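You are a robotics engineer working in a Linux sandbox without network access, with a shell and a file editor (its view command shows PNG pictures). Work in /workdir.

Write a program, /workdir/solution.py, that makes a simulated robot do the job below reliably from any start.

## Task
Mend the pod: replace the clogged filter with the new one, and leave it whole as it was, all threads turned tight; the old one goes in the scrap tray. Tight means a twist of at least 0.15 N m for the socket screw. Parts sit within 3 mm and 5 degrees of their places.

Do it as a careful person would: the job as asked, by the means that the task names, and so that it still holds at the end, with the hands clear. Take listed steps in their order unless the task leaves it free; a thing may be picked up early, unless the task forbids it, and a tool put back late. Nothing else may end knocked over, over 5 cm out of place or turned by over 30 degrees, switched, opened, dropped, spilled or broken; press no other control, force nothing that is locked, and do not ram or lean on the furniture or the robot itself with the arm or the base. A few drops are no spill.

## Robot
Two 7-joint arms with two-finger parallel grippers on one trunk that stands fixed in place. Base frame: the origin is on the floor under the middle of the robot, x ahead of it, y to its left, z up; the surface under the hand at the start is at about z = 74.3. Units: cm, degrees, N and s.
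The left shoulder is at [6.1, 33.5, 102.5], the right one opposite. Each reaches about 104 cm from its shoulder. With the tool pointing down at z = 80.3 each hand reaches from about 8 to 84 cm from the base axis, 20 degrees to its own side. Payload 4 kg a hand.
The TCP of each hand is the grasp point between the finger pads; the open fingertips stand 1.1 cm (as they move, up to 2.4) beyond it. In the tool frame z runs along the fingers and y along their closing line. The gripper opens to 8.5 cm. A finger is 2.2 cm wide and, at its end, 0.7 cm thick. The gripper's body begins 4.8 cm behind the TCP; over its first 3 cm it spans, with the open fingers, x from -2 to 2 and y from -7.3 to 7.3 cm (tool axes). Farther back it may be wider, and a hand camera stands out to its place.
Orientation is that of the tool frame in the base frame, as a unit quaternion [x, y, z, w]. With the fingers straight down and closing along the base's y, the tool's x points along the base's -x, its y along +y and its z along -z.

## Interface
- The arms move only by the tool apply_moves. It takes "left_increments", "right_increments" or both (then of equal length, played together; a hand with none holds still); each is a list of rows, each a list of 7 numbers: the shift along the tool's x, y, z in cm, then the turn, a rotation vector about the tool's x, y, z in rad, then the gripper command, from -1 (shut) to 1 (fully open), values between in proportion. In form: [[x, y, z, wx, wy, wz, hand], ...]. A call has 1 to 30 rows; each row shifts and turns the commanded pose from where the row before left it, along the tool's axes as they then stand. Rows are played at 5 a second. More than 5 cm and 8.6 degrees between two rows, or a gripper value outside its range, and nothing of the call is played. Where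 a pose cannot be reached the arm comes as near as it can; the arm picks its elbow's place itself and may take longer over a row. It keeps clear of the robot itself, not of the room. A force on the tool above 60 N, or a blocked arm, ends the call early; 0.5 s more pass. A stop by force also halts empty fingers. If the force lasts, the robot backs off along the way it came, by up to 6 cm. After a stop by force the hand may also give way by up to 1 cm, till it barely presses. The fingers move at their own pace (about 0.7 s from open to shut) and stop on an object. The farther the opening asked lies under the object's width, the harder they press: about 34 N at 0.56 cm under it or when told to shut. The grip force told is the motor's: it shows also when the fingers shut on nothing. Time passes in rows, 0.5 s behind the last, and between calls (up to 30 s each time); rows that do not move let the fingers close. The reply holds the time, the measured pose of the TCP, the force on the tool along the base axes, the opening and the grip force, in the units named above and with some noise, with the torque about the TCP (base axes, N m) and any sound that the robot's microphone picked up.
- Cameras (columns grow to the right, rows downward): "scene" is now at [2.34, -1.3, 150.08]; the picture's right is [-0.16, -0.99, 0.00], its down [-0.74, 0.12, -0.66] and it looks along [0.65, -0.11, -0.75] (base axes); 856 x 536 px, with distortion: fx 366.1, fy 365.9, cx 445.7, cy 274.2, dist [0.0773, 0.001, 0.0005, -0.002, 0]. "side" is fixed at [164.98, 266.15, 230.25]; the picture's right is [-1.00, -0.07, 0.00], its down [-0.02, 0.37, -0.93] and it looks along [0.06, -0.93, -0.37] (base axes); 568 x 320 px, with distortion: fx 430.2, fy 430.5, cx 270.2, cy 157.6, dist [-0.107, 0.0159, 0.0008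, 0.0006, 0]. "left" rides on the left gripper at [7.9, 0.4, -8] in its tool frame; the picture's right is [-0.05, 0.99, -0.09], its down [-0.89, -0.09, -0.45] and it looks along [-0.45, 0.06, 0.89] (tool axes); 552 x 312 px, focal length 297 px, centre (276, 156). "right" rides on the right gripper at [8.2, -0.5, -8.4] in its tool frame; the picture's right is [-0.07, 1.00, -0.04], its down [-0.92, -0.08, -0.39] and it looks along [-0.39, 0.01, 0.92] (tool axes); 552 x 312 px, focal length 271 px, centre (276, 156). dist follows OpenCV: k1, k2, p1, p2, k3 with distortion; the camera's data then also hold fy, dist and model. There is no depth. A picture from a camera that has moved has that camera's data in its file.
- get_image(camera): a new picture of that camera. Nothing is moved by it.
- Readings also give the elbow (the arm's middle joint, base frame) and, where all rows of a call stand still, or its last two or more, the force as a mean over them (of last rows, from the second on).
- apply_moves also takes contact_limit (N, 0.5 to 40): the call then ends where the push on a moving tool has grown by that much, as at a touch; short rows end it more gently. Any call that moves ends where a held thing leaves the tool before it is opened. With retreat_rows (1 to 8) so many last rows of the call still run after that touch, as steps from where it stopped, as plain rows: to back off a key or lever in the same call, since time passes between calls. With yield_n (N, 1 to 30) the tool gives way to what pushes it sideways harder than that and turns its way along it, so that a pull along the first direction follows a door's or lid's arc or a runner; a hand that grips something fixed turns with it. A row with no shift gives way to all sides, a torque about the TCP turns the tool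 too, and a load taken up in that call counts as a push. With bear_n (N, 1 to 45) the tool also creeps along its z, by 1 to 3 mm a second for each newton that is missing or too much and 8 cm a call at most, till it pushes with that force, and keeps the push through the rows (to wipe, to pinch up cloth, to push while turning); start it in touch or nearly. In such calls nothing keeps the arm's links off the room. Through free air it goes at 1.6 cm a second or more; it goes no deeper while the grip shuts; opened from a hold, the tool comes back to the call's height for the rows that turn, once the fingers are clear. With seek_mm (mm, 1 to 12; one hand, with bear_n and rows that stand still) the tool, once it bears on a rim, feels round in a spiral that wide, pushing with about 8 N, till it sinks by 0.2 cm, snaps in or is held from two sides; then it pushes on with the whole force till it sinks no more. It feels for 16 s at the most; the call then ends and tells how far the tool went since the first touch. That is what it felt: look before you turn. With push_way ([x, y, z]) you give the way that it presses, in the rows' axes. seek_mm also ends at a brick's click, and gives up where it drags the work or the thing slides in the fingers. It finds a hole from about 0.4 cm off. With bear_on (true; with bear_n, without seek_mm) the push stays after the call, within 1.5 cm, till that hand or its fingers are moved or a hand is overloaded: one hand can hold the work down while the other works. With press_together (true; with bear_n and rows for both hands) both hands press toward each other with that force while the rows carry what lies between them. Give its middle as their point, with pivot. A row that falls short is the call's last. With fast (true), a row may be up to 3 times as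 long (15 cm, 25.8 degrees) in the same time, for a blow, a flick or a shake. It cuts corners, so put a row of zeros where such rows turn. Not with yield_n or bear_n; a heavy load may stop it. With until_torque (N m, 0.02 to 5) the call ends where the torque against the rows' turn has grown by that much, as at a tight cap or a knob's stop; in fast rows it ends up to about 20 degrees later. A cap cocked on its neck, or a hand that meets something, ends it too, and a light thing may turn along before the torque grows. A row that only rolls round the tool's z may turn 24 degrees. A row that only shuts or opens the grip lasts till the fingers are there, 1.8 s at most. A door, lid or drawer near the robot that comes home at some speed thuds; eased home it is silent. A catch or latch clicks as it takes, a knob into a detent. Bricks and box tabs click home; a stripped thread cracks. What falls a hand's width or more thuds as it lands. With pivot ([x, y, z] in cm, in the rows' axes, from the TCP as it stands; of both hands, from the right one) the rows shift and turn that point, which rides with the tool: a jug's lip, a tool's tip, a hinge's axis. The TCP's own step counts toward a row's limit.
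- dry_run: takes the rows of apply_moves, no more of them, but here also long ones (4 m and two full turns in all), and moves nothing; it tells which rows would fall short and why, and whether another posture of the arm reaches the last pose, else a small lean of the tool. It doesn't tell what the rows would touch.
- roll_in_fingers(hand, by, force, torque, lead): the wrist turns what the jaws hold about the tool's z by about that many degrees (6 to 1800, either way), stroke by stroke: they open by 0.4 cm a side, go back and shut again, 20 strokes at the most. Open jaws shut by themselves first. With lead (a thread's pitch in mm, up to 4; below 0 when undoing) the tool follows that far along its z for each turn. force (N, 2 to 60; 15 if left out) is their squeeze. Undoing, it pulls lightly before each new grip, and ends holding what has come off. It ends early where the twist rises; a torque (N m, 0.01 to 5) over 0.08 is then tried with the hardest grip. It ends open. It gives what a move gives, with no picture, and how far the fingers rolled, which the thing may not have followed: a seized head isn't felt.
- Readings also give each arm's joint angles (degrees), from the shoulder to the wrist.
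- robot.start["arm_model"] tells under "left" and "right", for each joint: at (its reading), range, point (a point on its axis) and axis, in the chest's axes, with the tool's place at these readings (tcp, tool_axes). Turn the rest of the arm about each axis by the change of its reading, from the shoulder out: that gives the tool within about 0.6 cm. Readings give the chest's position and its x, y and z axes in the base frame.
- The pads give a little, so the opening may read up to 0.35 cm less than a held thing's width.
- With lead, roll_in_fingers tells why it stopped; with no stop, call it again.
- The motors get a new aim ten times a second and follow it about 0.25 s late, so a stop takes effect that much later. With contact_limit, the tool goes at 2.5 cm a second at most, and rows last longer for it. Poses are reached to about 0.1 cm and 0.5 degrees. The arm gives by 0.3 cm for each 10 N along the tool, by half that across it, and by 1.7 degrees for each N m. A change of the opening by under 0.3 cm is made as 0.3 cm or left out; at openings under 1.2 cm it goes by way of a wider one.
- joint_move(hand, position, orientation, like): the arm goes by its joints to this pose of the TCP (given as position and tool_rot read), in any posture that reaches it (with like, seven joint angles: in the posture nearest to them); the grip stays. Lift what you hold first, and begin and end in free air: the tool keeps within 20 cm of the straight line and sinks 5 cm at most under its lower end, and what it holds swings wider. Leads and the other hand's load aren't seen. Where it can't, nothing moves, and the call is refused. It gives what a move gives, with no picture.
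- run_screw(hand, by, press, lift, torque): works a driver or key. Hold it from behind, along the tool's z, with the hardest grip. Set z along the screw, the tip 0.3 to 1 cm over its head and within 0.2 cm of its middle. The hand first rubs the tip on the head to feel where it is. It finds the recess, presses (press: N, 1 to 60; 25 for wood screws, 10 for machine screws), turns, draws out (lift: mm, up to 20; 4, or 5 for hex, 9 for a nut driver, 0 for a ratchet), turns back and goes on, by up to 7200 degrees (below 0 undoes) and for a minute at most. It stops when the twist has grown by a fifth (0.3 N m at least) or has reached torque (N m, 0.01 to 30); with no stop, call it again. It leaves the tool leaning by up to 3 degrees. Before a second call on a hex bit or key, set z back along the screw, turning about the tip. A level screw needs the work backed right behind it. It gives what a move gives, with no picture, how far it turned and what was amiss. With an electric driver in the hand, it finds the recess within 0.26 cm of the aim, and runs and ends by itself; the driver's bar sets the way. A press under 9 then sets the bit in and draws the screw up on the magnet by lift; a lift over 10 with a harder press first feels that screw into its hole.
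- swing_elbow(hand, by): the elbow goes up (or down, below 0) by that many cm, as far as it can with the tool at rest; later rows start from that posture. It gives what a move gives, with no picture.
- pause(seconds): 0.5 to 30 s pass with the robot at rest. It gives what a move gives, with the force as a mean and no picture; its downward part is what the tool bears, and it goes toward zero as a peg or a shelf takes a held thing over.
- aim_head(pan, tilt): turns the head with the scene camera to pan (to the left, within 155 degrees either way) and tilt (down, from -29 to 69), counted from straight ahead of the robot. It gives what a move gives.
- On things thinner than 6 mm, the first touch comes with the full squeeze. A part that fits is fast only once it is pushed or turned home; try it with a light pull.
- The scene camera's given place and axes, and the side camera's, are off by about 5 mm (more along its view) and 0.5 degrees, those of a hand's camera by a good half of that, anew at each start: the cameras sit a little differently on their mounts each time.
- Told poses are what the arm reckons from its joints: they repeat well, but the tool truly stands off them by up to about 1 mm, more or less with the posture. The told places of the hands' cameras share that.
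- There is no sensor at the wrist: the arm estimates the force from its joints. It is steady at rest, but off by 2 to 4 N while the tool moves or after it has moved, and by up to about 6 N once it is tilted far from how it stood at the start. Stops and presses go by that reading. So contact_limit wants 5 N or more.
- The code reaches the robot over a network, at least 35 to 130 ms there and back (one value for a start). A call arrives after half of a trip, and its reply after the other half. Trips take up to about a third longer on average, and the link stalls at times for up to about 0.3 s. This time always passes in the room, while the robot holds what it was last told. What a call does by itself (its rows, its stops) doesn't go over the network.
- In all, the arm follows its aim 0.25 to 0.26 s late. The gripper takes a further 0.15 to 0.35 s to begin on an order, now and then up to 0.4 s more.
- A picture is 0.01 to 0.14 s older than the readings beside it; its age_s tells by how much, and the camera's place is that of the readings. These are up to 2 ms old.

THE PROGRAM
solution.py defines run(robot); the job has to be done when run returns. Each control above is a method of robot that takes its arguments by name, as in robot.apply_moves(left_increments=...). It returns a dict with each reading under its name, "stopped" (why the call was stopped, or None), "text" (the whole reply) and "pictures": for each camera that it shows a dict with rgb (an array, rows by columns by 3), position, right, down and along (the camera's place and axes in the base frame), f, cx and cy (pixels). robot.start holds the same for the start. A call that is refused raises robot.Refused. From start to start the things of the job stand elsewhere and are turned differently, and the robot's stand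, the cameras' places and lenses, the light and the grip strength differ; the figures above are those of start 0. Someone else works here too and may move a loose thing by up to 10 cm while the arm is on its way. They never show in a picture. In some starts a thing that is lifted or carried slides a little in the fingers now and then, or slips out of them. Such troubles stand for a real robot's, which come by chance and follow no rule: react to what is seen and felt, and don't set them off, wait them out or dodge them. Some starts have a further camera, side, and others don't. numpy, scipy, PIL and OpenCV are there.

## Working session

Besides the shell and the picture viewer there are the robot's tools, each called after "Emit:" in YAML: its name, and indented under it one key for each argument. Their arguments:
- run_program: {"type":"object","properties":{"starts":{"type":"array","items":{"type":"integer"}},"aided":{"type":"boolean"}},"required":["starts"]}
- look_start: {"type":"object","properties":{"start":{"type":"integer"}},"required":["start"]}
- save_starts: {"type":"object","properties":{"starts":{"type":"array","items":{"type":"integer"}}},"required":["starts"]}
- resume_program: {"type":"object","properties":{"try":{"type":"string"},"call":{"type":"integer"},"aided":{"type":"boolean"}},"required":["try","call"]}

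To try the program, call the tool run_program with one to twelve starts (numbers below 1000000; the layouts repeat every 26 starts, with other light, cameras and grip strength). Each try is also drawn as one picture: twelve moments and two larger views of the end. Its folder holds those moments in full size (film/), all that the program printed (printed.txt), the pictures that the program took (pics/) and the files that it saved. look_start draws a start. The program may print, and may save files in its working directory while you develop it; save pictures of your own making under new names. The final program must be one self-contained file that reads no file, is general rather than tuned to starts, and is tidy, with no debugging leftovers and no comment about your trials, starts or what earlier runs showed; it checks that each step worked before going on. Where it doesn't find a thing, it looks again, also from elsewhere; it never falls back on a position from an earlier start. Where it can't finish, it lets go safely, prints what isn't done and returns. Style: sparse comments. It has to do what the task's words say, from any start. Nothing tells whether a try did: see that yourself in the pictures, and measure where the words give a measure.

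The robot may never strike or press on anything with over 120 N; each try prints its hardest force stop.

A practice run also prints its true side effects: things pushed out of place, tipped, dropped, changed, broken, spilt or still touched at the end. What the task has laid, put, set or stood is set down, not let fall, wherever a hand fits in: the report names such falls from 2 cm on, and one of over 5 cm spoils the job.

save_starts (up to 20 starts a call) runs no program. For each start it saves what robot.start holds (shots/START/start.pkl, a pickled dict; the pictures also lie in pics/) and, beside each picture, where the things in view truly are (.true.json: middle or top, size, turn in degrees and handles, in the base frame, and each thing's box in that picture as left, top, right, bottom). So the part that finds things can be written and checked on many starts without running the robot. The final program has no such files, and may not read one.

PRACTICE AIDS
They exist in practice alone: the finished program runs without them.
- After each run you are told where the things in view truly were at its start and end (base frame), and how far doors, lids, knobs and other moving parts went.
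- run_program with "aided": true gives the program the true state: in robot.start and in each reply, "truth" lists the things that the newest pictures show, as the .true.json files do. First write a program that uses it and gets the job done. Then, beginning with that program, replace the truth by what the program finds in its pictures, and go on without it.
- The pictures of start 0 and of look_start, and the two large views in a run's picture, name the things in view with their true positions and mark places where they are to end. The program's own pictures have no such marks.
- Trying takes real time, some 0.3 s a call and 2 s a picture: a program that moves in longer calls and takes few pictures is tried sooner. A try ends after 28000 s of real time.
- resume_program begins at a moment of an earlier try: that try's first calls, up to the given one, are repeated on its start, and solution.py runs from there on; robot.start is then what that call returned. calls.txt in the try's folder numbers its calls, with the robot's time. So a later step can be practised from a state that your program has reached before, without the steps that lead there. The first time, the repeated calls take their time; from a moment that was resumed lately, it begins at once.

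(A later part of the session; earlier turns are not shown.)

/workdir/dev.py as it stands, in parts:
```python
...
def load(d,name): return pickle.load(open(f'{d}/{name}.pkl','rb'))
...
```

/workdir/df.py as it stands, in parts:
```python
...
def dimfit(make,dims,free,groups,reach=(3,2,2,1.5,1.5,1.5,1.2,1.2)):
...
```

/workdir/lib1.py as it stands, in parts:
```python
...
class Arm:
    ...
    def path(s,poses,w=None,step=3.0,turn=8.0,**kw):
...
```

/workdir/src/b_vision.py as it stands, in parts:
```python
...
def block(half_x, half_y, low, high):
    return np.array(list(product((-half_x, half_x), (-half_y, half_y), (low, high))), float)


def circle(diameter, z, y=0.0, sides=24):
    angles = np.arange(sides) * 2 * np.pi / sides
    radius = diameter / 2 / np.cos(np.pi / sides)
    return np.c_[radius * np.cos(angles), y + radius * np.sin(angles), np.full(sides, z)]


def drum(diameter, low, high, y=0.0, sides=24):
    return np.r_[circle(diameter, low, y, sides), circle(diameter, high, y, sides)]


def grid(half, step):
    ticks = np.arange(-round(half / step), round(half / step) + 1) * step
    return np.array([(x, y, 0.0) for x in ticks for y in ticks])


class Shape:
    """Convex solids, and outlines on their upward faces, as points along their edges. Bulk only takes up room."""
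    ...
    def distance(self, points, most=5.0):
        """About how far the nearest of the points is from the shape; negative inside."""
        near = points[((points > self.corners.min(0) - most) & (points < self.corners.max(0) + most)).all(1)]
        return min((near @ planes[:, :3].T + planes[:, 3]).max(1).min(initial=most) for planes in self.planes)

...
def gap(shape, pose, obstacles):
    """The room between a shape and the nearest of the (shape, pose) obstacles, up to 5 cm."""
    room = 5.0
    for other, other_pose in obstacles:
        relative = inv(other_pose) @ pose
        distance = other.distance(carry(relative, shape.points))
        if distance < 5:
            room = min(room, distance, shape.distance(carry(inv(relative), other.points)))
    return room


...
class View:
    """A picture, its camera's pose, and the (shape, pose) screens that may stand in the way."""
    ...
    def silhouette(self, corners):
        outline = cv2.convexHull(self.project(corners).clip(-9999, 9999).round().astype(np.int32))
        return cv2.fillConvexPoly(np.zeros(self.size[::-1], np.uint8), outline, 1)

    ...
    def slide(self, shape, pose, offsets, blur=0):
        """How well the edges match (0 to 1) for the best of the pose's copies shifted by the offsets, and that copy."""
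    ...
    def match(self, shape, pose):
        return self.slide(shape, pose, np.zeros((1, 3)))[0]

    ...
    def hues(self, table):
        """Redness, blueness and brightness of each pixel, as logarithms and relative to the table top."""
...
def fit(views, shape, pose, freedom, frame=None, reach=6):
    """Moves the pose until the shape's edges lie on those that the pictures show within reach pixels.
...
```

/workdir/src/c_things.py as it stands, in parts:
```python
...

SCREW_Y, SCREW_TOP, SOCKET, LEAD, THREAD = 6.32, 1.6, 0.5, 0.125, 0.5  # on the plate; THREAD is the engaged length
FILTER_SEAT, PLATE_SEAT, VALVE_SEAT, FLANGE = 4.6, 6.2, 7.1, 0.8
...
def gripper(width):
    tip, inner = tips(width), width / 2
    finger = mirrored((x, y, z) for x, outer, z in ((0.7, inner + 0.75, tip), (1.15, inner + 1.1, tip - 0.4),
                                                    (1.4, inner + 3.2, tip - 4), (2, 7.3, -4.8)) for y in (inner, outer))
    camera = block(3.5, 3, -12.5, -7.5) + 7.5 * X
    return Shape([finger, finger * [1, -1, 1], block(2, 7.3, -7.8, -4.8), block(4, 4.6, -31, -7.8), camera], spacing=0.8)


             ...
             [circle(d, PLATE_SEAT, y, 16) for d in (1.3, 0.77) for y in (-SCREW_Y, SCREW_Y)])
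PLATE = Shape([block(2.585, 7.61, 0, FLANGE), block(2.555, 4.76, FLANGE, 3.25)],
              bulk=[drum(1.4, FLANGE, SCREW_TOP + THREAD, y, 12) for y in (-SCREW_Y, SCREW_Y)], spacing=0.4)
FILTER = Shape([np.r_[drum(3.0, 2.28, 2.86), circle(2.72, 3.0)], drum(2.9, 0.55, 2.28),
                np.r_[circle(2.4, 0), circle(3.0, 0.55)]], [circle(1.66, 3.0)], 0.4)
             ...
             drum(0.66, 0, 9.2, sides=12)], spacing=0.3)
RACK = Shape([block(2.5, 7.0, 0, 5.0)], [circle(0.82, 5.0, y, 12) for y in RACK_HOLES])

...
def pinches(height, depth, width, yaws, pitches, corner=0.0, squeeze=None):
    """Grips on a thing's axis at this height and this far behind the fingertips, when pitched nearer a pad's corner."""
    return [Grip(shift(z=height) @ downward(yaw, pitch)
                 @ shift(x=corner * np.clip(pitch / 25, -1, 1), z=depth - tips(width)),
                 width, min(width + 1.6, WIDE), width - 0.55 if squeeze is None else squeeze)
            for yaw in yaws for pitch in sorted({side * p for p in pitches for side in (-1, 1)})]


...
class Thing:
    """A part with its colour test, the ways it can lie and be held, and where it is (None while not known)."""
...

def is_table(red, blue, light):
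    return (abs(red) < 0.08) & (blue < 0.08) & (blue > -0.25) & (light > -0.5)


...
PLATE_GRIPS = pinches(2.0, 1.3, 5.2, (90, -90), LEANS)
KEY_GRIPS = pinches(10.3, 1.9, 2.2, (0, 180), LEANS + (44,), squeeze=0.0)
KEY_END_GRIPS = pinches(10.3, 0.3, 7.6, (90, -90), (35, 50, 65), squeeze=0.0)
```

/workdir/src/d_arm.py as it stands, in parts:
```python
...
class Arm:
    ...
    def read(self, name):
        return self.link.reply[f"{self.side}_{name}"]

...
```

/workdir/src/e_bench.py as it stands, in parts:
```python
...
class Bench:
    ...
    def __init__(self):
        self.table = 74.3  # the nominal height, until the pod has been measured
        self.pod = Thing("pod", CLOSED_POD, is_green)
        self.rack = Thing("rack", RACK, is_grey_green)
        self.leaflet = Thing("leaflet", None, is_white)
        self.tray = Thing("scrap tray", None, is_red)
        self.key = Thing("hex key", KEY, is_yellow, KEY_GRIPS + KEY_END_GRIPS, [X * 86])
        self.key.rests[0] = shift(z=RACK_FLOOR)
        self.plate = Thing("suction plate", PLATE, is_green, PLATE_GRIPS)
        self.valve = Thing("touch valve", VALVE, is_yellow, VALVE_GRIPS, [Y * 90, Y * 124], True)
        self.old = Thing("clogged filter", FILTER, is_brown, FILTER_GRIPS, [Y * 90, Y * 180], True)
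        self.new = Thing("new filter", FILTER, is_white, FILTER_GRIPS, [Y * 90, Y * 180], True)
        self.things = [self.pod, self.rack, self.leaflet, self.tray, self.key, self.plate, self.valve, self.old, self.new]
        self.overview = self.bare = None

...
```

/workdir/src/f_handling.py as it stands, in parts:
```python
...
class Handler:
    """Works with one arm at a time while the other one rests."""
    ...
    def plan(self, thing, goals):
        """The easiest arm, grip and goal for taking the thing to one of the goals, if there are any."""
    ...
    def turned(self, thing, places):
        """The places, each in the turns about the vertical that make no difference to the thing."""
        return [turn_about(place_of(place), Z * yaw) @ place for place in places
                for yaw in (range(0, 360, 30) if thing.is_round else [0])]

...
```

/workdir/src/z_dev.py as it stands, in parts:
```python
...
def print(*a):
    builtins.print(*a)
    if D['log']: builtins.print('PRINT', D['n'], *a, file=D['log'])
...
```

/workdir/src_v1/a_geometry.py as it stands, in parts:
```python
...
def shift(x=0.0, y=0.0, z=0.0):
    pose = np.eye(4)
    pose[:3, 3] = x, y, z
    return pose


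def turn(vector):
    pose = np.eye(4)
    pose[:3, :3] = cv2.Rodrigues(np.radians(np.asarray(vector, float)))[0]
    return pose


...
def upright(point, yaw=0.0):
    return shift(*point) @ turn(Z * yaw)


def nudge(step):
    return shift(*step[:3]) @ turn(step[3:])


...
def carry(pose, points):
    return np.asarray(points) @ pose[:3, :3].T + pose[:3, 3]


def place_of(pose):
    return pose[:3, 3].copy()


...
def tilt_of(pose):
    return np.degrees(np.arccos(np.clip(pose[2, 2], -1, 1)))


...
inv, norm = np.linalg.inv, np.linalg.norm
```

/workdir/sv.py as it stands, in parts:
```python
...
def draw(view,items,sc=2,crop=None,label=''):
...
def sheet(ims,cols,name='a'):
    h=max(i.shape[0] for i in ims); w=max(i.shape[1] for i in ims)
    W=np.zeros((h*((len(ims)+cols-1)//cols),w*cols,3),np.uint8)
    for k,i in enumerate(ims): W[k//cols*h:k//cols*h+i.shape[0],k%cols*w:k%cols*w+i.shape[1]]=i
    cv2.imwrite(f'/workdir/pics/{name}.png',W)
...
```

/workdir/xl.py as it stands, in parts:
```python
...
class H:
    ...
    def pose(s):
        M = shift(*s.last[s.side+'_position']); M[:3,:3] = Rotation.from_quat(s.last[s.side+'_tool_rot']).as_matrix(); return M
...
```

View /workdir/pics/a.png

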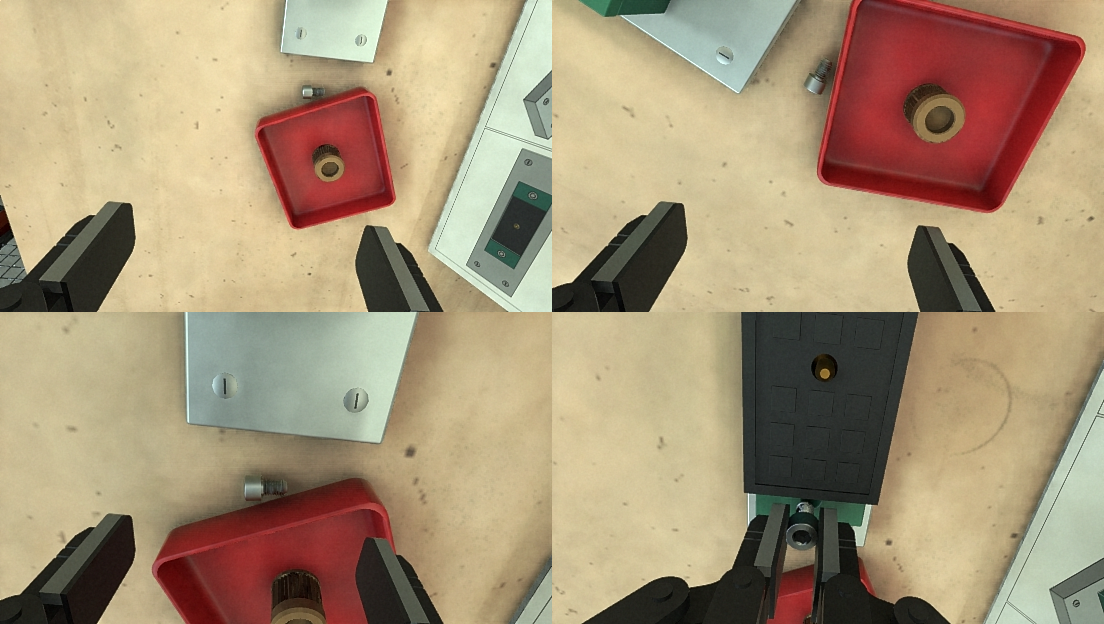

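```bash
cd /workdir && grep -B3 -A6 'not where it should' runs/018_start2/log.txt | cut -c1-170 | head -22; cat df.py dev.py | head -70; cat sv.py t_find.py
```

```text
250 471.2 follow new filter 0.79 [0.03 -0.06 0.00 0.00 0.00 0.00] ERR [-0.05 -0.08 -0.15] yaw -0.0/259.0 tilt 0.0/0 #42
253 474.6 follow new filter -0.00 [0.05 0.01 0.00 0.00 0.00 0.00] ERR [0.29 9.33 -0.15] yaw -0.0/260.0 tilt 0.0/0 #43
253 474.6 spot new filter [] #44
PRINT 253 Trying again: the new filter is not where it should be.
256 479.2 spot new filter [0.68 0.93] ERR [-0.03 -0.09 -0.15] yaw -0.0/260.0 tilt 0.0/0 #45
256 479.2 plan new filter right 2.47 [24.00 21.00] [24.00 7.30] [67.97 16.38 79.15]
258 482.2 follow new filter 0.78 [0.02 -0.01 0.00 0.00 0.00 0.00] ERR [-0.01 -0.10 -0.15] yaw -0.0/260.0 tilt 0.0/0 #46
261 485.6 follow new filter 0.72 [0.01 0.01 0.00 0.00 0.00 0.00] ERR [-0.00 -0.09 -0.15] yaw -0.0/260.0 tilt 0.0/0 #47
264 488.0 taken 3.00 41.30 ERR [0.03 -0.04 -0.15] yaw -0.3/260.0 tilt 0.0/0 #48
267 492.8 gauge [0.72 0.72 0.75 0.76 0.76 0.75] [0.02 -0.05 -0.00] ERR [0.05 -0.02 -0.01] yaw 14.8/-85.0 tilt 0.2/0 #49
from sv import *
from scipy.spatial import cKDTree
np.set_printoptions(suppress=True,precision=2,linewidth=170)
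def dimfit(make,dims,free,groups,reach=(3,2,2,1.5,1.5,1.5,1.2,1.2)):
    for g in groups: g.setdefault('state',np.zeros(6))
    for R in reach:
        S=make(**dims); dP=[]
        for k in free:
            d=dict(dims); d[k]+=1e-4; S2=make(**d)
            j=cKDTree(S2.points).query(S.points)[1]; q=(S2.points[j]-S.points)*1e4; q[norm(q,axis=1)>5]=0; dP.append(q)
        tree=cKDTree(S.points); H=np.eye(len(free))*300; b=np.zeros(len(free)); keep=[]; rs=[]
        for g in groups:
            sc=np.array(g['freedom'],float); fr=np.flatnonzero(sc); st=g['state']; v=g['view']
            pts,px,n,_=v.edges(S,g['pose']@nudge(st))
            off,cl=v.nearest_edges(px,n,R); idx=tree.query(pts)[1]
            f=lambda s,P:(v.project(carry(g['pose']@nudge(s),P))*n).sum(1); f0=f(st,pts)
            A=np.stack([(f(st,pts+q[idx]*1e-4)-f0)*1e4 for q in dP],1); B=np.stack([(f(st+np.eye(6)[i]*sc[i]*1e-3,pts)-f0)*1e3 for i in fr],1)
            r=-off; w=cl/(1+(off/(0.5*R))**2)**2; rs.append(v.match(S,g['pose']@nudge(st)))
            BB=inv((B.T*w)@B+np.eye(len(fr))); AB=(A.T*w)@B; gb=B.T@(w*r)+st[fr]/sc[fr]
            H+=(A.T*w)@A-AB@BB@AB.T; b+=A.T@(w*r)-AB@BB@gb; keep.append((g,BB,AB,gb,fr,sc))
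        dd=-np.linalg.solve(H,b)
        for k,x in zip(free,dd): dims[k]+=x
        for g,BB,AB,gb,fr,sc in keep: g['state'][fr]+=-BB@(gb+AB.T@dd)*sc[fr]
    print('match',np.round(np.mean(rs),3),{k:round(float(dims[k]),3) for k in free}); return dims
def shots(pattern,name,kinds):
    for f in sorted(glob.glob(f'/workdir/runs/{pattern}/s[0-9]*.pkl')):
        D=pickle.load(open(f,'rb'))
        if name in D['name'] and D['text'].startswith(kinds) and D['pose'] is not None:
            D=loadshot(f); D['file']=f; yield D
import sys,pickle,glob,re,json,time; sys.path.insert(0,'/workdir/src')
from old_vision import *
from tr import truth
np.set_printoptions(suppress=True,precision=2,linewidth=170)
RUNS={int(re.search(r'start(\d+)',d).group(1)):d for d in sorted(glob.glob('/workdir/runs/01[56]_*'))}
def load(d,name): return pickle.load(open(f'{d}/{name}.pkl','rb'))
import functools
@functools.cache
def alltruth(s): return truth(s)+[t for n in('pod0','rack0','fil0','tray0') if s in RUNS for t in load(RUNS[s],n)['truth']]
def tru(s,name,k=0): return [t for t in alltruth(s) if t['name']==name and 'centre' in t][k]
def tablez(s): return tru(s,'scrap tray')['foot_top_z'][0]
def draw(view,items,sc=2,crop=None,label=''):
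    im=cv2.resize(np.ascontiguousarray(view.rgb[...,::-1]),None,fx=sc,fy=sc,interpolation=cv2.INTER_CUBIC)
    allp=[]
    for shape,pose in items:
        _,px,n,_=view.edges(shape,pose); allp.append(px)
        for p,q in zip(px,n):
            c=((p+.5)*sc-.5); t=q[::-1]*[1,-1]*1.0
            cv2.line(im,tuple(np.round((c-t)*16).astype(int).tolist()),tuple(np.round((c+t)*16).astype(int).tolist()),(255,0,255),1,cv2.LINE_AA,4)
    if crop:
        a=np.concatenate(allp); c=((a.min(0)+a.max(0))/2*sc) if len(a) else view.size*sc/2
        im=cv2.getRectSubPix(im,crop,(round(c[0]),round(c[1])))
    cv2.putText(im,label,(4,14),0,0.5,(0,255,255),1)
    return im
def sheet(ims,cols,name='a'):
    h=max(i.shape[0] for i in ims); w=max(i.shape[1] for i in ims)
    W=np.zeros((h*((len(ims)+cols-1)//cols),w*cols,3),np.uint8)
    for k,i in enumerate(ims): W[k//cols*h:k//cols*h+i.shape[0],k%cols*w:k%cols*w+i.shape[1]]=i
    cv2.imwrite(f'/workdir/pics/{name}.png',W)
def toolpose(last,side):
    M=shift(*last[side+'_position']); M[:3,:3]=Rotation.from_quat(last[side+'_tool_rot']).as_matrix(); return M
def fingers(width):
    tip=np.interp(width,[3,5.2,7,8.5],[2.42,2.1,1.65,1.1])+0.2
    one=np.array([(x*hx,width/2+y,z) for x in(-1,1) for hx,y,z in((1.3,-0.1,tip),(1.3,1.2,tip),(1.3,-0.1,-2),(2.1,4,-2),(2.1,4,-6),(2.1,-0.1,-6))])
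    return Shape([one,one*[1,-1,1]],spacing=9)
def hview(d,name,corr=np.eye(4),side=None):
    D=load(d,name); P=D['pic']
    side=side or min(('left','right'),key=lambda s:norm(np.array(D['last'][s+'_position'])-P['position']))
    T=toolpose(D['last'],side)
    v=View(P,corr,[(fingers(D['last'][side+'_gripper_width']),T)]); v.tool=T; v.side=side; v.truth=D['truth']; v.last=D['last']
    return v
"""sv.py RUNGLOB n1 n2 ... [s=scale] [c=cols] [crop=WxH] : overlay saved fits"""
import sys,glob,pickle,re
sys.path.insert(0,'/workdir/src')
from b_vision import *
def mk(d):
    s=Shape.__new__(Shape); s.__dict__.update(d); return s
def loadshot(f):
    D=pickle.load(open(f,'rb')); v=View.__new__(View); v.__dict__.update(D['view'])
    v.rgb=cv2.imdecode(v.rgb,1); v.image=cv2.GaussianBlur(v.rgb.astype(np.float32),(0,0),0.7)
    v.screens=[(mk(s),p) for s,p in v.screens]; v.hands=[(mk(s),p) for s,p in v.hands]
    D['view']=v; D['shape']=mk(D['shape']); return D
def draw(view,items,sc=2,crop=None,label=''):
    im=cv2.resize(np.ascontiguousarray(view.rgb[...,::-1]),None,fx=sc,fy=sc,interpolation=cv2.INTER_CUBIC); allp=[]
    for (shape,pose),col in zip(items,[(255,0,255)]*99):
        if pose is None: continue
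        _,px,n,_=view.edges(shape,pose); allp.append(px)
        for p,q in zip(px,n):
            c=((p+.5)*sc-.5); t=q[::-1]*[1,-1]*1.0
            cv2.line(im,tuple(np.round((c-t)*16).astype(int).tolist()),tuple(np.round((c+t)*16).astype(int).tolist()),col,1,cv2.LINE_AA,4)
    if crop:
        a=np.concatenate(allp) if allp else []; c=((a.min(0)+a.max(0))/2*sc) if len(a) else view.size*sc/2
        im=cv2.getRectSubPix(im,crop,(round(c[0]),round(c[1])))
    cv2.putText(im,label,(4,14),0,0.45,(0,255,255),1)
    return im
def sheet(ims,cols,name='a'):
    h=max(i.shape[0] for i in ims); w=max(i.shape[1] for i in ims)
    W=np.zeros((h*((len(ims)+cols-1)//cols),w*cols,3),np.uint8)
    for k,i in enumerate(ims): W[k//cols*h:k//cols*h+i.shape[0],k%cols*w:k%cols*w+i.shape[1]]=i
    cv2.imwrite(f'/workdir/pics/{name}.png',W)
def rundir(tag):
    r,s=tag.split(':'); return glob.glob(f'/workdir/runs/{int(r):03}_*start{s}')[0] if glob.glob(f'/workdir/runs/{int(r):03}_*start{s}') else glob.glob(f'/workdir/runs/{int(r):03}_*start{s}_*')[0]
if __name__=='__main__':
    o=dict(s='1',c='3',crop=''); ims=[]
    for a in sys.argv[1:]:
        if '=' in a: k,v=a.split('='); o[k]=v
    crop=tuple(map(int,o['crop'].split('x'))) if o['crop'] else None
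    for a in sys.argv[1:]:
        if ':' in a: d=rundir(a); tag=a
        elif '=' not in a:
            lo,_,hi=a.partition('-')
            for n in range(int(lo),int(hi or lo)+1):
                D=loadshot(f'{d}/s{n:03}.pkl'); ims.append(draw(D['view'],[(D['shape'],D['pose'])],float(o['s']),crop,f'{tag}#{n} '+D['text'][:34]))
    sheet(ims,min(int(o['c']),len(ims)))
import dev
from dev import RUNS,load,tru,podpose,calib,toolpose,draw,sheet,time
import solution as S
from solution import *
out=[]; S.note=lambda *a,**k: out.append(fmt(a[2]) if a[0] in('spot','follow') else fmt(a[1:]))
def hv(s,n,cal=True):
    Dd=load(RUNS[s],n); P=Dd['pic']; side=min(('left','right'),key=lambda k:norm(np.array(Dd['last'][k+'_position'])-P['position']))
    v=View(P); v.hands=[(fingers(8.5),toolpose(Dd['last'],side))]
    if cal: v.camera=v.camera@calib(s,side)
    return v
ims=[]
for s,d in RUNS.items():
    t0=time.time(); b=Bench(); v=View(load(d,'scene')['pic']); P=podpose(s); out.clear()
    b.spot(v,b.pod); out.append(fmt(step_of(inv(P)@b.pod.pose)[[0,1,5]])); b.pod.pose=P; b.table=P[2,3]
    seen = fit([v], CLOSED_POD, v.slide(CLOSED_POD, P, grid(3.5, 0.2))[1], (1, 1, 0, 0, 0, 0), reach=2); v.camera=P@inv(seen)@v.camera
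    TT={b.key:tru(s,'tee handle hex key')['centre'],b.rack:carry(P,[-.5,26,0]),b.tray:tru(s,'scrap tray')['centre'],b.new:tru(s,'new filter')['centre']}
    for t,c in TT.items():
        if t is b.new: b.survey(v)
        out.append('|'+t.name[:4]); ok=b.spot(v,t)
        if t is b.tray: out.pop(); out.append(fmt(np.sort(np.ptp(t.shape.corners,axis=0)[:2])-np.sort(tru(s,'scrap tray')['size'][:2])))
        out.append(fmt((place_of(t.pose)-c)[:2]) if ok else 'MISS')
    L=tru(s,'vacuum pod leaflet'); LP=upright([*L['centre'][:2],b.table],L['yaw']+90)@shift(-L['size'][1]/2)
    out.append('|leaf '+(fmt(carry(inv(LP)@b.leaflet.pose,b.leaflet.shape.corners[:2])[:,:2]-np.outer([-1,1],[0,L['size'][0]/2])) if b.leaflet.pose is not None else 'none %.0f'%LP[0,3]))
    builtins.print(s,*out,round(time.time()-t0,1)); out.clear()
    b.plate.pose=b.free_places(b.plate,np.eye(4),place_of(P))[0]; b.valve.pose=b.free_places(b.valve,np.eye(4),place_of(P))[0]
    v.screens=[]; ims.append(draw(v,b.obstacles(),1.1,(410,300),str(s))); b.plate.pose=b.valve.pose=None
    for t,n in((b.rack,'rack0'),(b.key,'rack0'),(b.tray,'tray0'),(b.new,'fil0')):
        w=hv(s,n); out.append('|'+t.name[:4])
        if t.pose is not None and t is not b.key: b.follow(w,t); out.append(fmt((place_of(t.pose)-TT[t])[:2]))
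        ok=b.spot(w,t)
        if t is b.tray: out.pop(); b.follow(w,t)
        out.append(fmt((place_of(t.pose)-TT[t])[:2]) if ok else 'MISS')
    builtins.print('    ',*out,round(time.time()-t0,1))
sheet(ims,4)
```

```bash
cd /workdir && cp -r src src_v2 && cat > t2.py <<'EOF'
from df import *
from c_things import *
import json
def pic(f):
    P=json.load(open(f[:-3]+'json')); P['rgb']=cv2.imread(f)[...,::-1].copy(); return P
F=sorted(glob.glob('runs/026_start9/pics/*right.png'))[-3:]
print(json.load(open(F[0][:-3]+'json')).keys())
V=[View(pic(f)) for f in F]
make=lambda D,d,L,H: Shape([drum(D,L,L+H,sides=16),drum(d,0,L,sides=12)],spacing=.12)
dims=dict(D=1.3,d=.8,L=1.3,H=.8); S=make(**dims); G=[]
for v in V:
    best=max((v.slide(S,upright((66.5,-19.5,74.41),y)@turn(Y*90)@shift(z=-1.05),grid(.8,.05),1) for y in range(0,360,10)),key=lambda g:g[0])
    p=fit([v],S,best[1],(1,1,0,0,0,8),reach=3); G.append(dict(view=v,pose=p,freedom=(0,1,1,5,0,0))); print(v.match(S,p),place_of(p),p[:3,2])
    h=v.hues(73.76); m=(v.silhouette(carry(p,S.solids[0]))|v.silhouette(carry(p,S.solids[1])))>0
    print(np.percentile(h[m],(10,50,90),axis=0).T.ravel(), np.percentile((h[...,1]-h[...,0])[m],(10,50,90)), np.percentile((h[...,1]-h[...,0])[:180,:170][60:],(50,99,99.9)))
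dims=dimfit(make,dims,'DdLH',G[1:])
sheet([draw(g['view'],[(make(**dims),g['pose']@nudge(g['state']))],5,(300,240)) for g in G[1:]],2)
EOF
python3 t2.py
```

```text
dict_keys(['position', 'right', 'down', 'along', 'f', 'cx', 'cy', 'age_s'])
0.3024610280948492 [ 65.17 -19.32  74.41] [ 0.99 -0.14  0.  ]
[-0.15 -0.06  0.09  0.01  0.07  0.14 -1.1  -0.62 -0.12] [-0.07  0.11  0.28] [-0.    0.02  0.03]
0.3449547460954022 [ 65.91 -18.54  74.41] [ 0.31 -0.95  0.  ]
[-0.16 -0.    0.18 -0.02  0.03  0.17 -1.13 -0.61 -0.14] [-0.17  0.01  0.33] [-0.    0.4   0.41]
0.27755919667611006 [ 65.14 -19.5   74.41] [ 0.99 -0.15  0.  ]
[-0.16 -0.05  0.17 -0.01  0.07  0.15 -1.27 -0.78 -0.13] [-0.15  0.11  0.3 ] [0.02 0.04 0.05]
match 0.313 {'D': 1.303, 'd': 0.767, 'L': 1.375, 'H': 0.786}
```

View /workdir/pics/a.png

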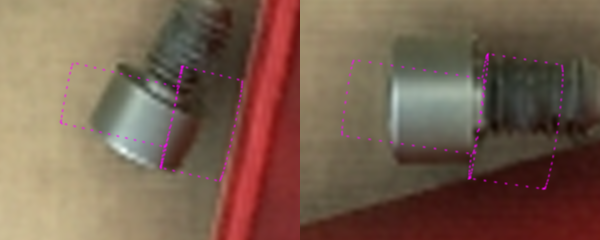

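```bash
cd /workdir && sed -i 's/grid(.8,.05),1)/grid(2,.06),1)/' t2.py && python3 t2.py
```

```text
dict_keys(['position', 'right', 'down', 'along', 'f', 'cx', 'cy', 'age_s'])
0.28362995674925884 [ 66.32 -20.94  74.41] [-0.04  1.    0.  ]
[-0.15 -0.03  0.85  0.01  0.09  0.15 -1.45 -0.71 -0.12] [-0.73  0.06  0.27] [-0.    0.02  0.03]
0.33457501286731645 [ 66.85 -21.85  74.41] [-0.25  0.97  0.  ]
[-0.01  0.32  0.92 -0.01  0.1   0.23 -1.27 -1.09 -0.68] [-0.74 -0.31  0.05] [-0.    0.4   0.41]
0.19537270198099368 [ 65.77 -18.13  74.41] [ 0.23 -0.97  0.  ]
[-0.16 -0.01  0.08 -0.02  0.02  0.15 -1.08 -0.47 -0.13] [-0.07  0.02  0.3 ] [0.02 0.04 0.05]
match 0.263 {'D': 1.296, 'd': 0.77, 'L': 1.276, 'H': 0.784}
```

View /workdir/pics/a.png

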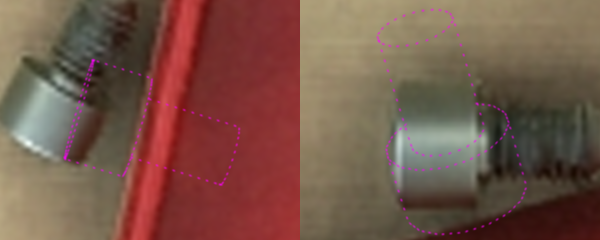

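```bash
cd /workdir && cat > t2.py <<'EOF'
from df import *
from c_things import *
import json
def pic(f):
    P=json.load(open(f[:-3]+'json')); P['rgb']=cv2.imread(f)[...,::-1].copy(); return P
F=sorted(glob.glob('runs/026_start9/pics/*right.png'))[-3:]
V=[View(pic(f)) for f in F]
S=Shape([drum(1.3,1.3,2.1,sides=16)],[circle(.77,2.1,sides=12)],.12,bulk=[drum(.8,0,1.3,sides=12)]); I=[];J=[]
for v in V:
    R=sorted(((*v.slide(S,upright((66.5,-19.5,74.41),y)@turn(Y*90)@shift(z=-1.05),grid(.8,.05),0),y) for y in range(0,360,10)),key=lambda g:-g[0])
    print([(round(float(r[0]),2),r[2]) for r in R[:6]])
    p=fit([v],S,R[0][1],(1,1,0,0,0,8),reach=2); print(v.match(S,p),place_of(p),p[:3,2])
    I.append(draw(v,[(S,p)],4,(260,200)))
    h=v.hues(73.76); v.rgb=np.dstack([(h[...,1]-h[...,0])*400+100,((h[...,1]-h[...,0])>.07)*150,-h[...,2]*150]).clip(0,255).astype(np.uint8); J.append(draw(v,[(S,p)],4,(260,200)))
sheet(I+J,3)
EOF
python3 t2.py
```

```text
[(0.45, 90), (0.43, 100), (0.41, 80), (0.39, 110), (0.35, 260), (0.35, 70)]
0.426263852096457 [ 66.32 -20.94  74.41] [-0.04  1.    0.  ]
[(0.56, 90), (0.55, 280), (0.55, 290), (0.47, 310), (0.46, 180), (0.41, 100)]
0.5287401818453172 [ 66.3  -20.98  74.41] [-0.04  1.    0.  ]
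[(0.36, 270), (0.33, 90), (0.32, 260), (0.31, 280), (0.31, 240), (0.3, 80)]
0.3482602999713252 [ 66.01 -17.62  74.41] [ 0.08 -1.    0.  ]
```

View /workdir/pics/a.png

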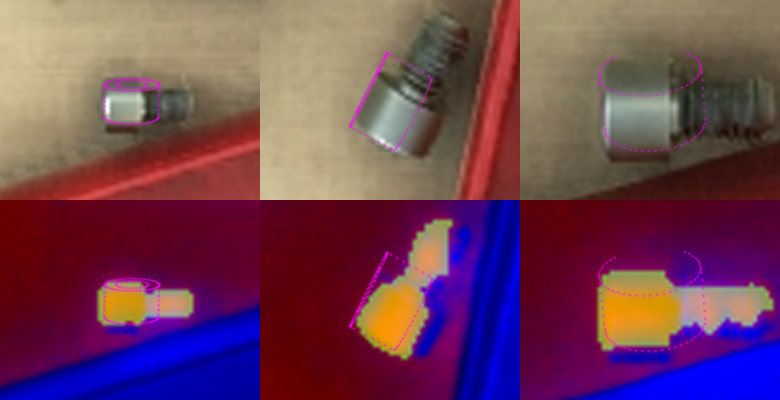

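```bash
cd /workdir && sed -i 's/for y in range(0,360,10)/for y in (170,175,180,185,190,0,10)/' t2.py && python3 t2.py
```

```text
[(0.3, 180), (0.3, 185), (0.29, 170), (0.28, 175), (0.25, 0), (0.24, 190)]
0.23012518565428491 [ 67.71 -19.22  74.41] [-1.   -0.08  0.  ]
[(0.48, 185), (0.46, 180), (0.35, 175), (0.34, 190), (0.26, 170), (0.05, 10)]
0.5087104841468257 [ 67.84 -19.45  74.41] [-1.   -0.06  0.  ]
[(0.33, 185), (0.29, 180), (0.25, 170), (0.25, 175), (0.18, 190), (0.16, 0)]
0.3105516517620401 [ 67.68 -19.47  74.41] [-1.   -0.03  0.  ]
```

View /workdir/pics/a.png

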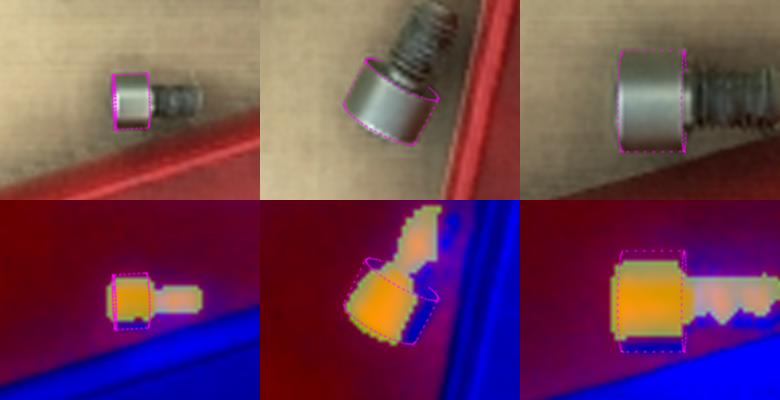

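```bash
cd /workdir && grep 'follow rack' runs/018_start9/log.txt runs/018_start14/log.txt | cut -c1-150; python3 sv.py 18:9 9 18:14 9 s=2.6 crop=560x520 c=2
```

```text
runs/018_start9/log.txt:20 46.7 follow rack 0.93 [0.12 0.15 0.00 0.00 0.00 -0.21] #8
runs/018_start9/log.txt:23 48.5 follow rack 0.93 [0.00 0.01 0.00 0.00 0.00 0.01] #9
runs/018_start14/log.txt:18 44.0 follow rack 0.89 [-0.21 0.04 0.00 0.00 0.00 0.37] #7
runs/018_start14/log.txt:21 45.8 follow rack 0.89 [-0.01 -0.04 0.00 0.00 0.00 -0.03] #8
```

View /workdir/pics/a.png

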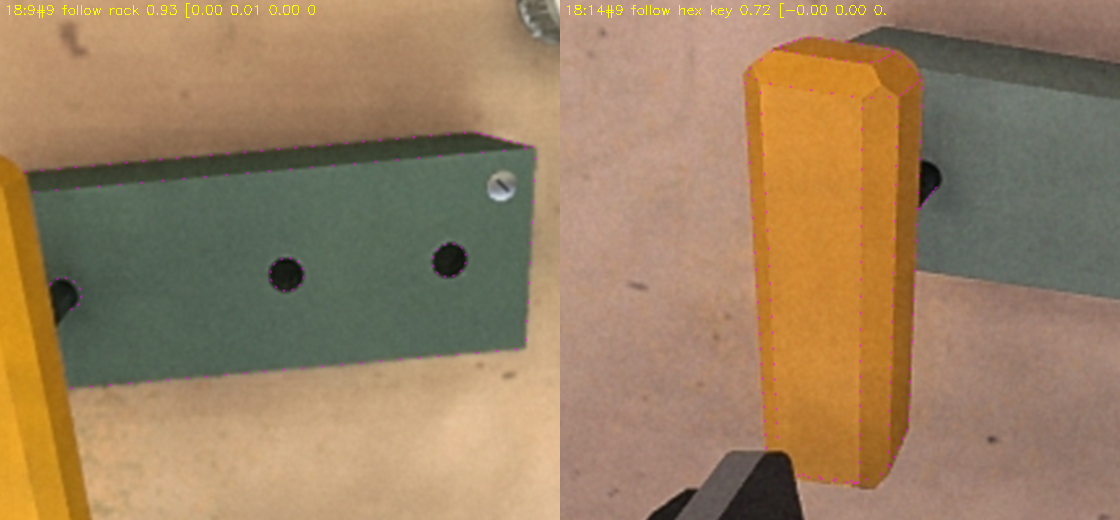

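```bash
cd /workdir && python3 - <<'EOF'
import re
def sub(f,a,b,n=1):
    s=open('src/'+f).read(); assert s.count(a)>=1,(f,a[:50]); open('src/'+f,'w').write(s.replace(a,b) if n==0 else s.replace(a,b,n))
open('ed.py','w').write('''def sub(f,a,b):
    import glob
    f=glob.glob(f'/workdir/src/{f}_*.py')[0]; s=open(f).read(); assert s.count(a)==1,(f,s.count(a),a[:60]); open(f,'w').write(s.replace(a,b))
def span(f,a,z,b):
    """replace from the start of a up to (not including) z"""
    import glob
    f=glob.glob(f'/workdir/src/{f}_*.py')[0]; s=open(f).read(); assert s.count(a)==1,(f,s.count(a),a[:60]); i=s.index(a); j=s.index(z,i+1) if z else len(s); open(f,'w').write(s[:i]+b+s[j:])
''')
from ed import *
span('c','SCREW_Y, SCREW_TOP','WIDE =','''SCREW_Y, SHANK, SCREW_TOP, SOCKET, LEAD, THREAD = 6.32, 1.3, 2.1, 0.5, 0.125, 0.5  # THREAD is the engaged length
FILTER_SEAT, PLATE_SEAT, VALVE_SEAT, FLANGE = 4.6, 6.2, 7.1, 0.8
RACK_HOLES, RACK_FLOOR, RACK_TOP, TRAY_FLOOR = (4.5, -1.0, -5.0), 0.6, 5.0, 0.4
''')
span('c','PLATE = Shape','FILTER = Shape','''PLATE = Shape([block(2.585, 7.61, 0, FLANGE), block(2.555, 4.76, FLANGE, 3.25)], spacing=0.4)
SCREW = Shape([drum(1.3, SHANK, SCREW_TOP, sides=16)], [circle(0.77, SCREW_TOP, sides=12)], 0.14,
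              bulk=[drum(0.8, 0, SHANK, sides=8)])
''')
sub('c','''Shape([block(2.5, 7.0, 0, 5.0)], [circle(0.82, 5.0, y, 12)''','''Shape([block(2.5, 7.0, 0, RACK_TOP)], [circle(0.82, RACK_TOP, y, 12)''')
sub('c','def is_table','''def is_steel(red, blue, light):
    return (blue - red > 0.07) & (red > -0.35)


def is_table''')
span('c','KEY_GRIPS =',None,'''SCREW_GRIPS = pinches(1.75, 0.3, 1.3, AROUND, LEANS + (48,), 0.6)
KEY_GRIPS = pinches(10.3, 2.1, 2.2, (0, 180), LEANS + (44,), squeeze=0.0)
KEY_END_GRIPS = pinches(10.3, 0.3, 7.6, (90, -90), (35, 50, 65), squeeze=0.0)
''')
sub('b','''        distance = other.distance(carry(relative, shape.points))''','''        distance = other.distance(carry(relative, np.r_[shape.points, shape.corners]))''')
span('e','        self.things = [','        self.overview =','''        self.screws = [Thing("socket screw", SCREW, is_steel, SCREW_GRIPS, [Y * 90, Y * 180], True) for _ in range(2)]
        self.things = [self.pod, self.rack, self.leaflet, self.tray, self.key, self.plate, self.valve, self.old, self.new,
                       *self.screws]
''')
EOF
cat > t3.py <<'EOF'
import sys,pickle; sys.path.insert(0,'src')
from f_handling import *
import f_handling as F
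np.set_printoptions(precision=2,suppress=True)
for g in SCREW_GRIPS[:9]:
    P=carry(g.pose,np.concatenate(gripper(1.3).solids[:1])); print(round(180-tilt_of(g.pose)),P[:,2].min().round(2),carry(inv(g.pose),[[0,0,1.3],[0,0,2.1]])[:,[0,2]].ravel(),end='; ')
print()
class R: start=pickle.load(open('shots/1/start.pkl','rb'))
F.note=lambda *a,**k: print(a[2][0],round(a[3],1),round(a[4][0]),end=' | ')
for x,y,yaw in((69.9,-2.7,-10),(70.6,-9.2,-8),(71.5,-12,-12),(72,3,0),(71,13.7,10),(71.2,26.5,14),(64,23,9),(72,30,15)):
    h=Handler(R); b=h.bench; b.pod.pose=upright((x,y,74.3),yaw); b.pod.shape=BODY; b.plate.pose=b.pod.pose@shift(z=6.2); b.rack.pose=b.pod.pose@shift(-.5,26); b.key.pose=b.rack.pose@shift(0,4.5,.6)
    print(x,y,end=': ')
    for side in (1,-1):
        s=b.screws[0]; s.pose=b.pod.pose@shift(0,side*6.32,6.2)
        for hy in (-1,-5):
            if not h.plan(s,h.turned(s,[b.rack.pose@shift(0,hy,3.7)])): print('NONE',end=' | ')
    print()
EOF
python3 t3.py
```

```text
48 1.41 [0.93 2.45 0.34 1.91]; 36 1.45 [0.86 2.51 0.39 1.87]; 24 1.43 [0.76 2.56 0.43 1.83]; 12 1.37 [0.38 2.59 0.22 1.81]; 0 1.45 [0.  2.6 0.  1.8]; 12 1.37 [-0.38  2.59 -0.22  1.81]; 24 1.43 [-0.76  2.56 -0.43  1.83]; 36 1.45 [-0.86  2.51 -0.39  1.87]; 48 1.41 [-0.93  2.45 -0.34  1.91]; 
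69.9 -2.7: l 6.2 36 | l 5.9 36 | r 6.1 36 | r 6.1 36 | 
70.6 -9.2: l 6.7 36 | l 6.4 36 | r 6.1 36 | r 5.7 36 | 
71.5 -12: NONE | NONE | r 6.0 36 | r 5.6 36 | 
72 3: l 6.1 36 | l 5.8 36 | r 7.5 36 | r 6.2 36 | 
71 13.7: l 1.5 0 | l 1.1 0 | NONE | NONE | 
71.2 26.5: l 1.7 0 | l 1.2 0 | l 1.7 0 | l 1.2 0 | 
64 23: l 1.8 0 | l 1.2 0 | l 1.7 0 | l 1.2 0 | 
72 30: l 1.8 0 | l 1.2 0 | l 1.8 0 | l 1.3 0 | 
```

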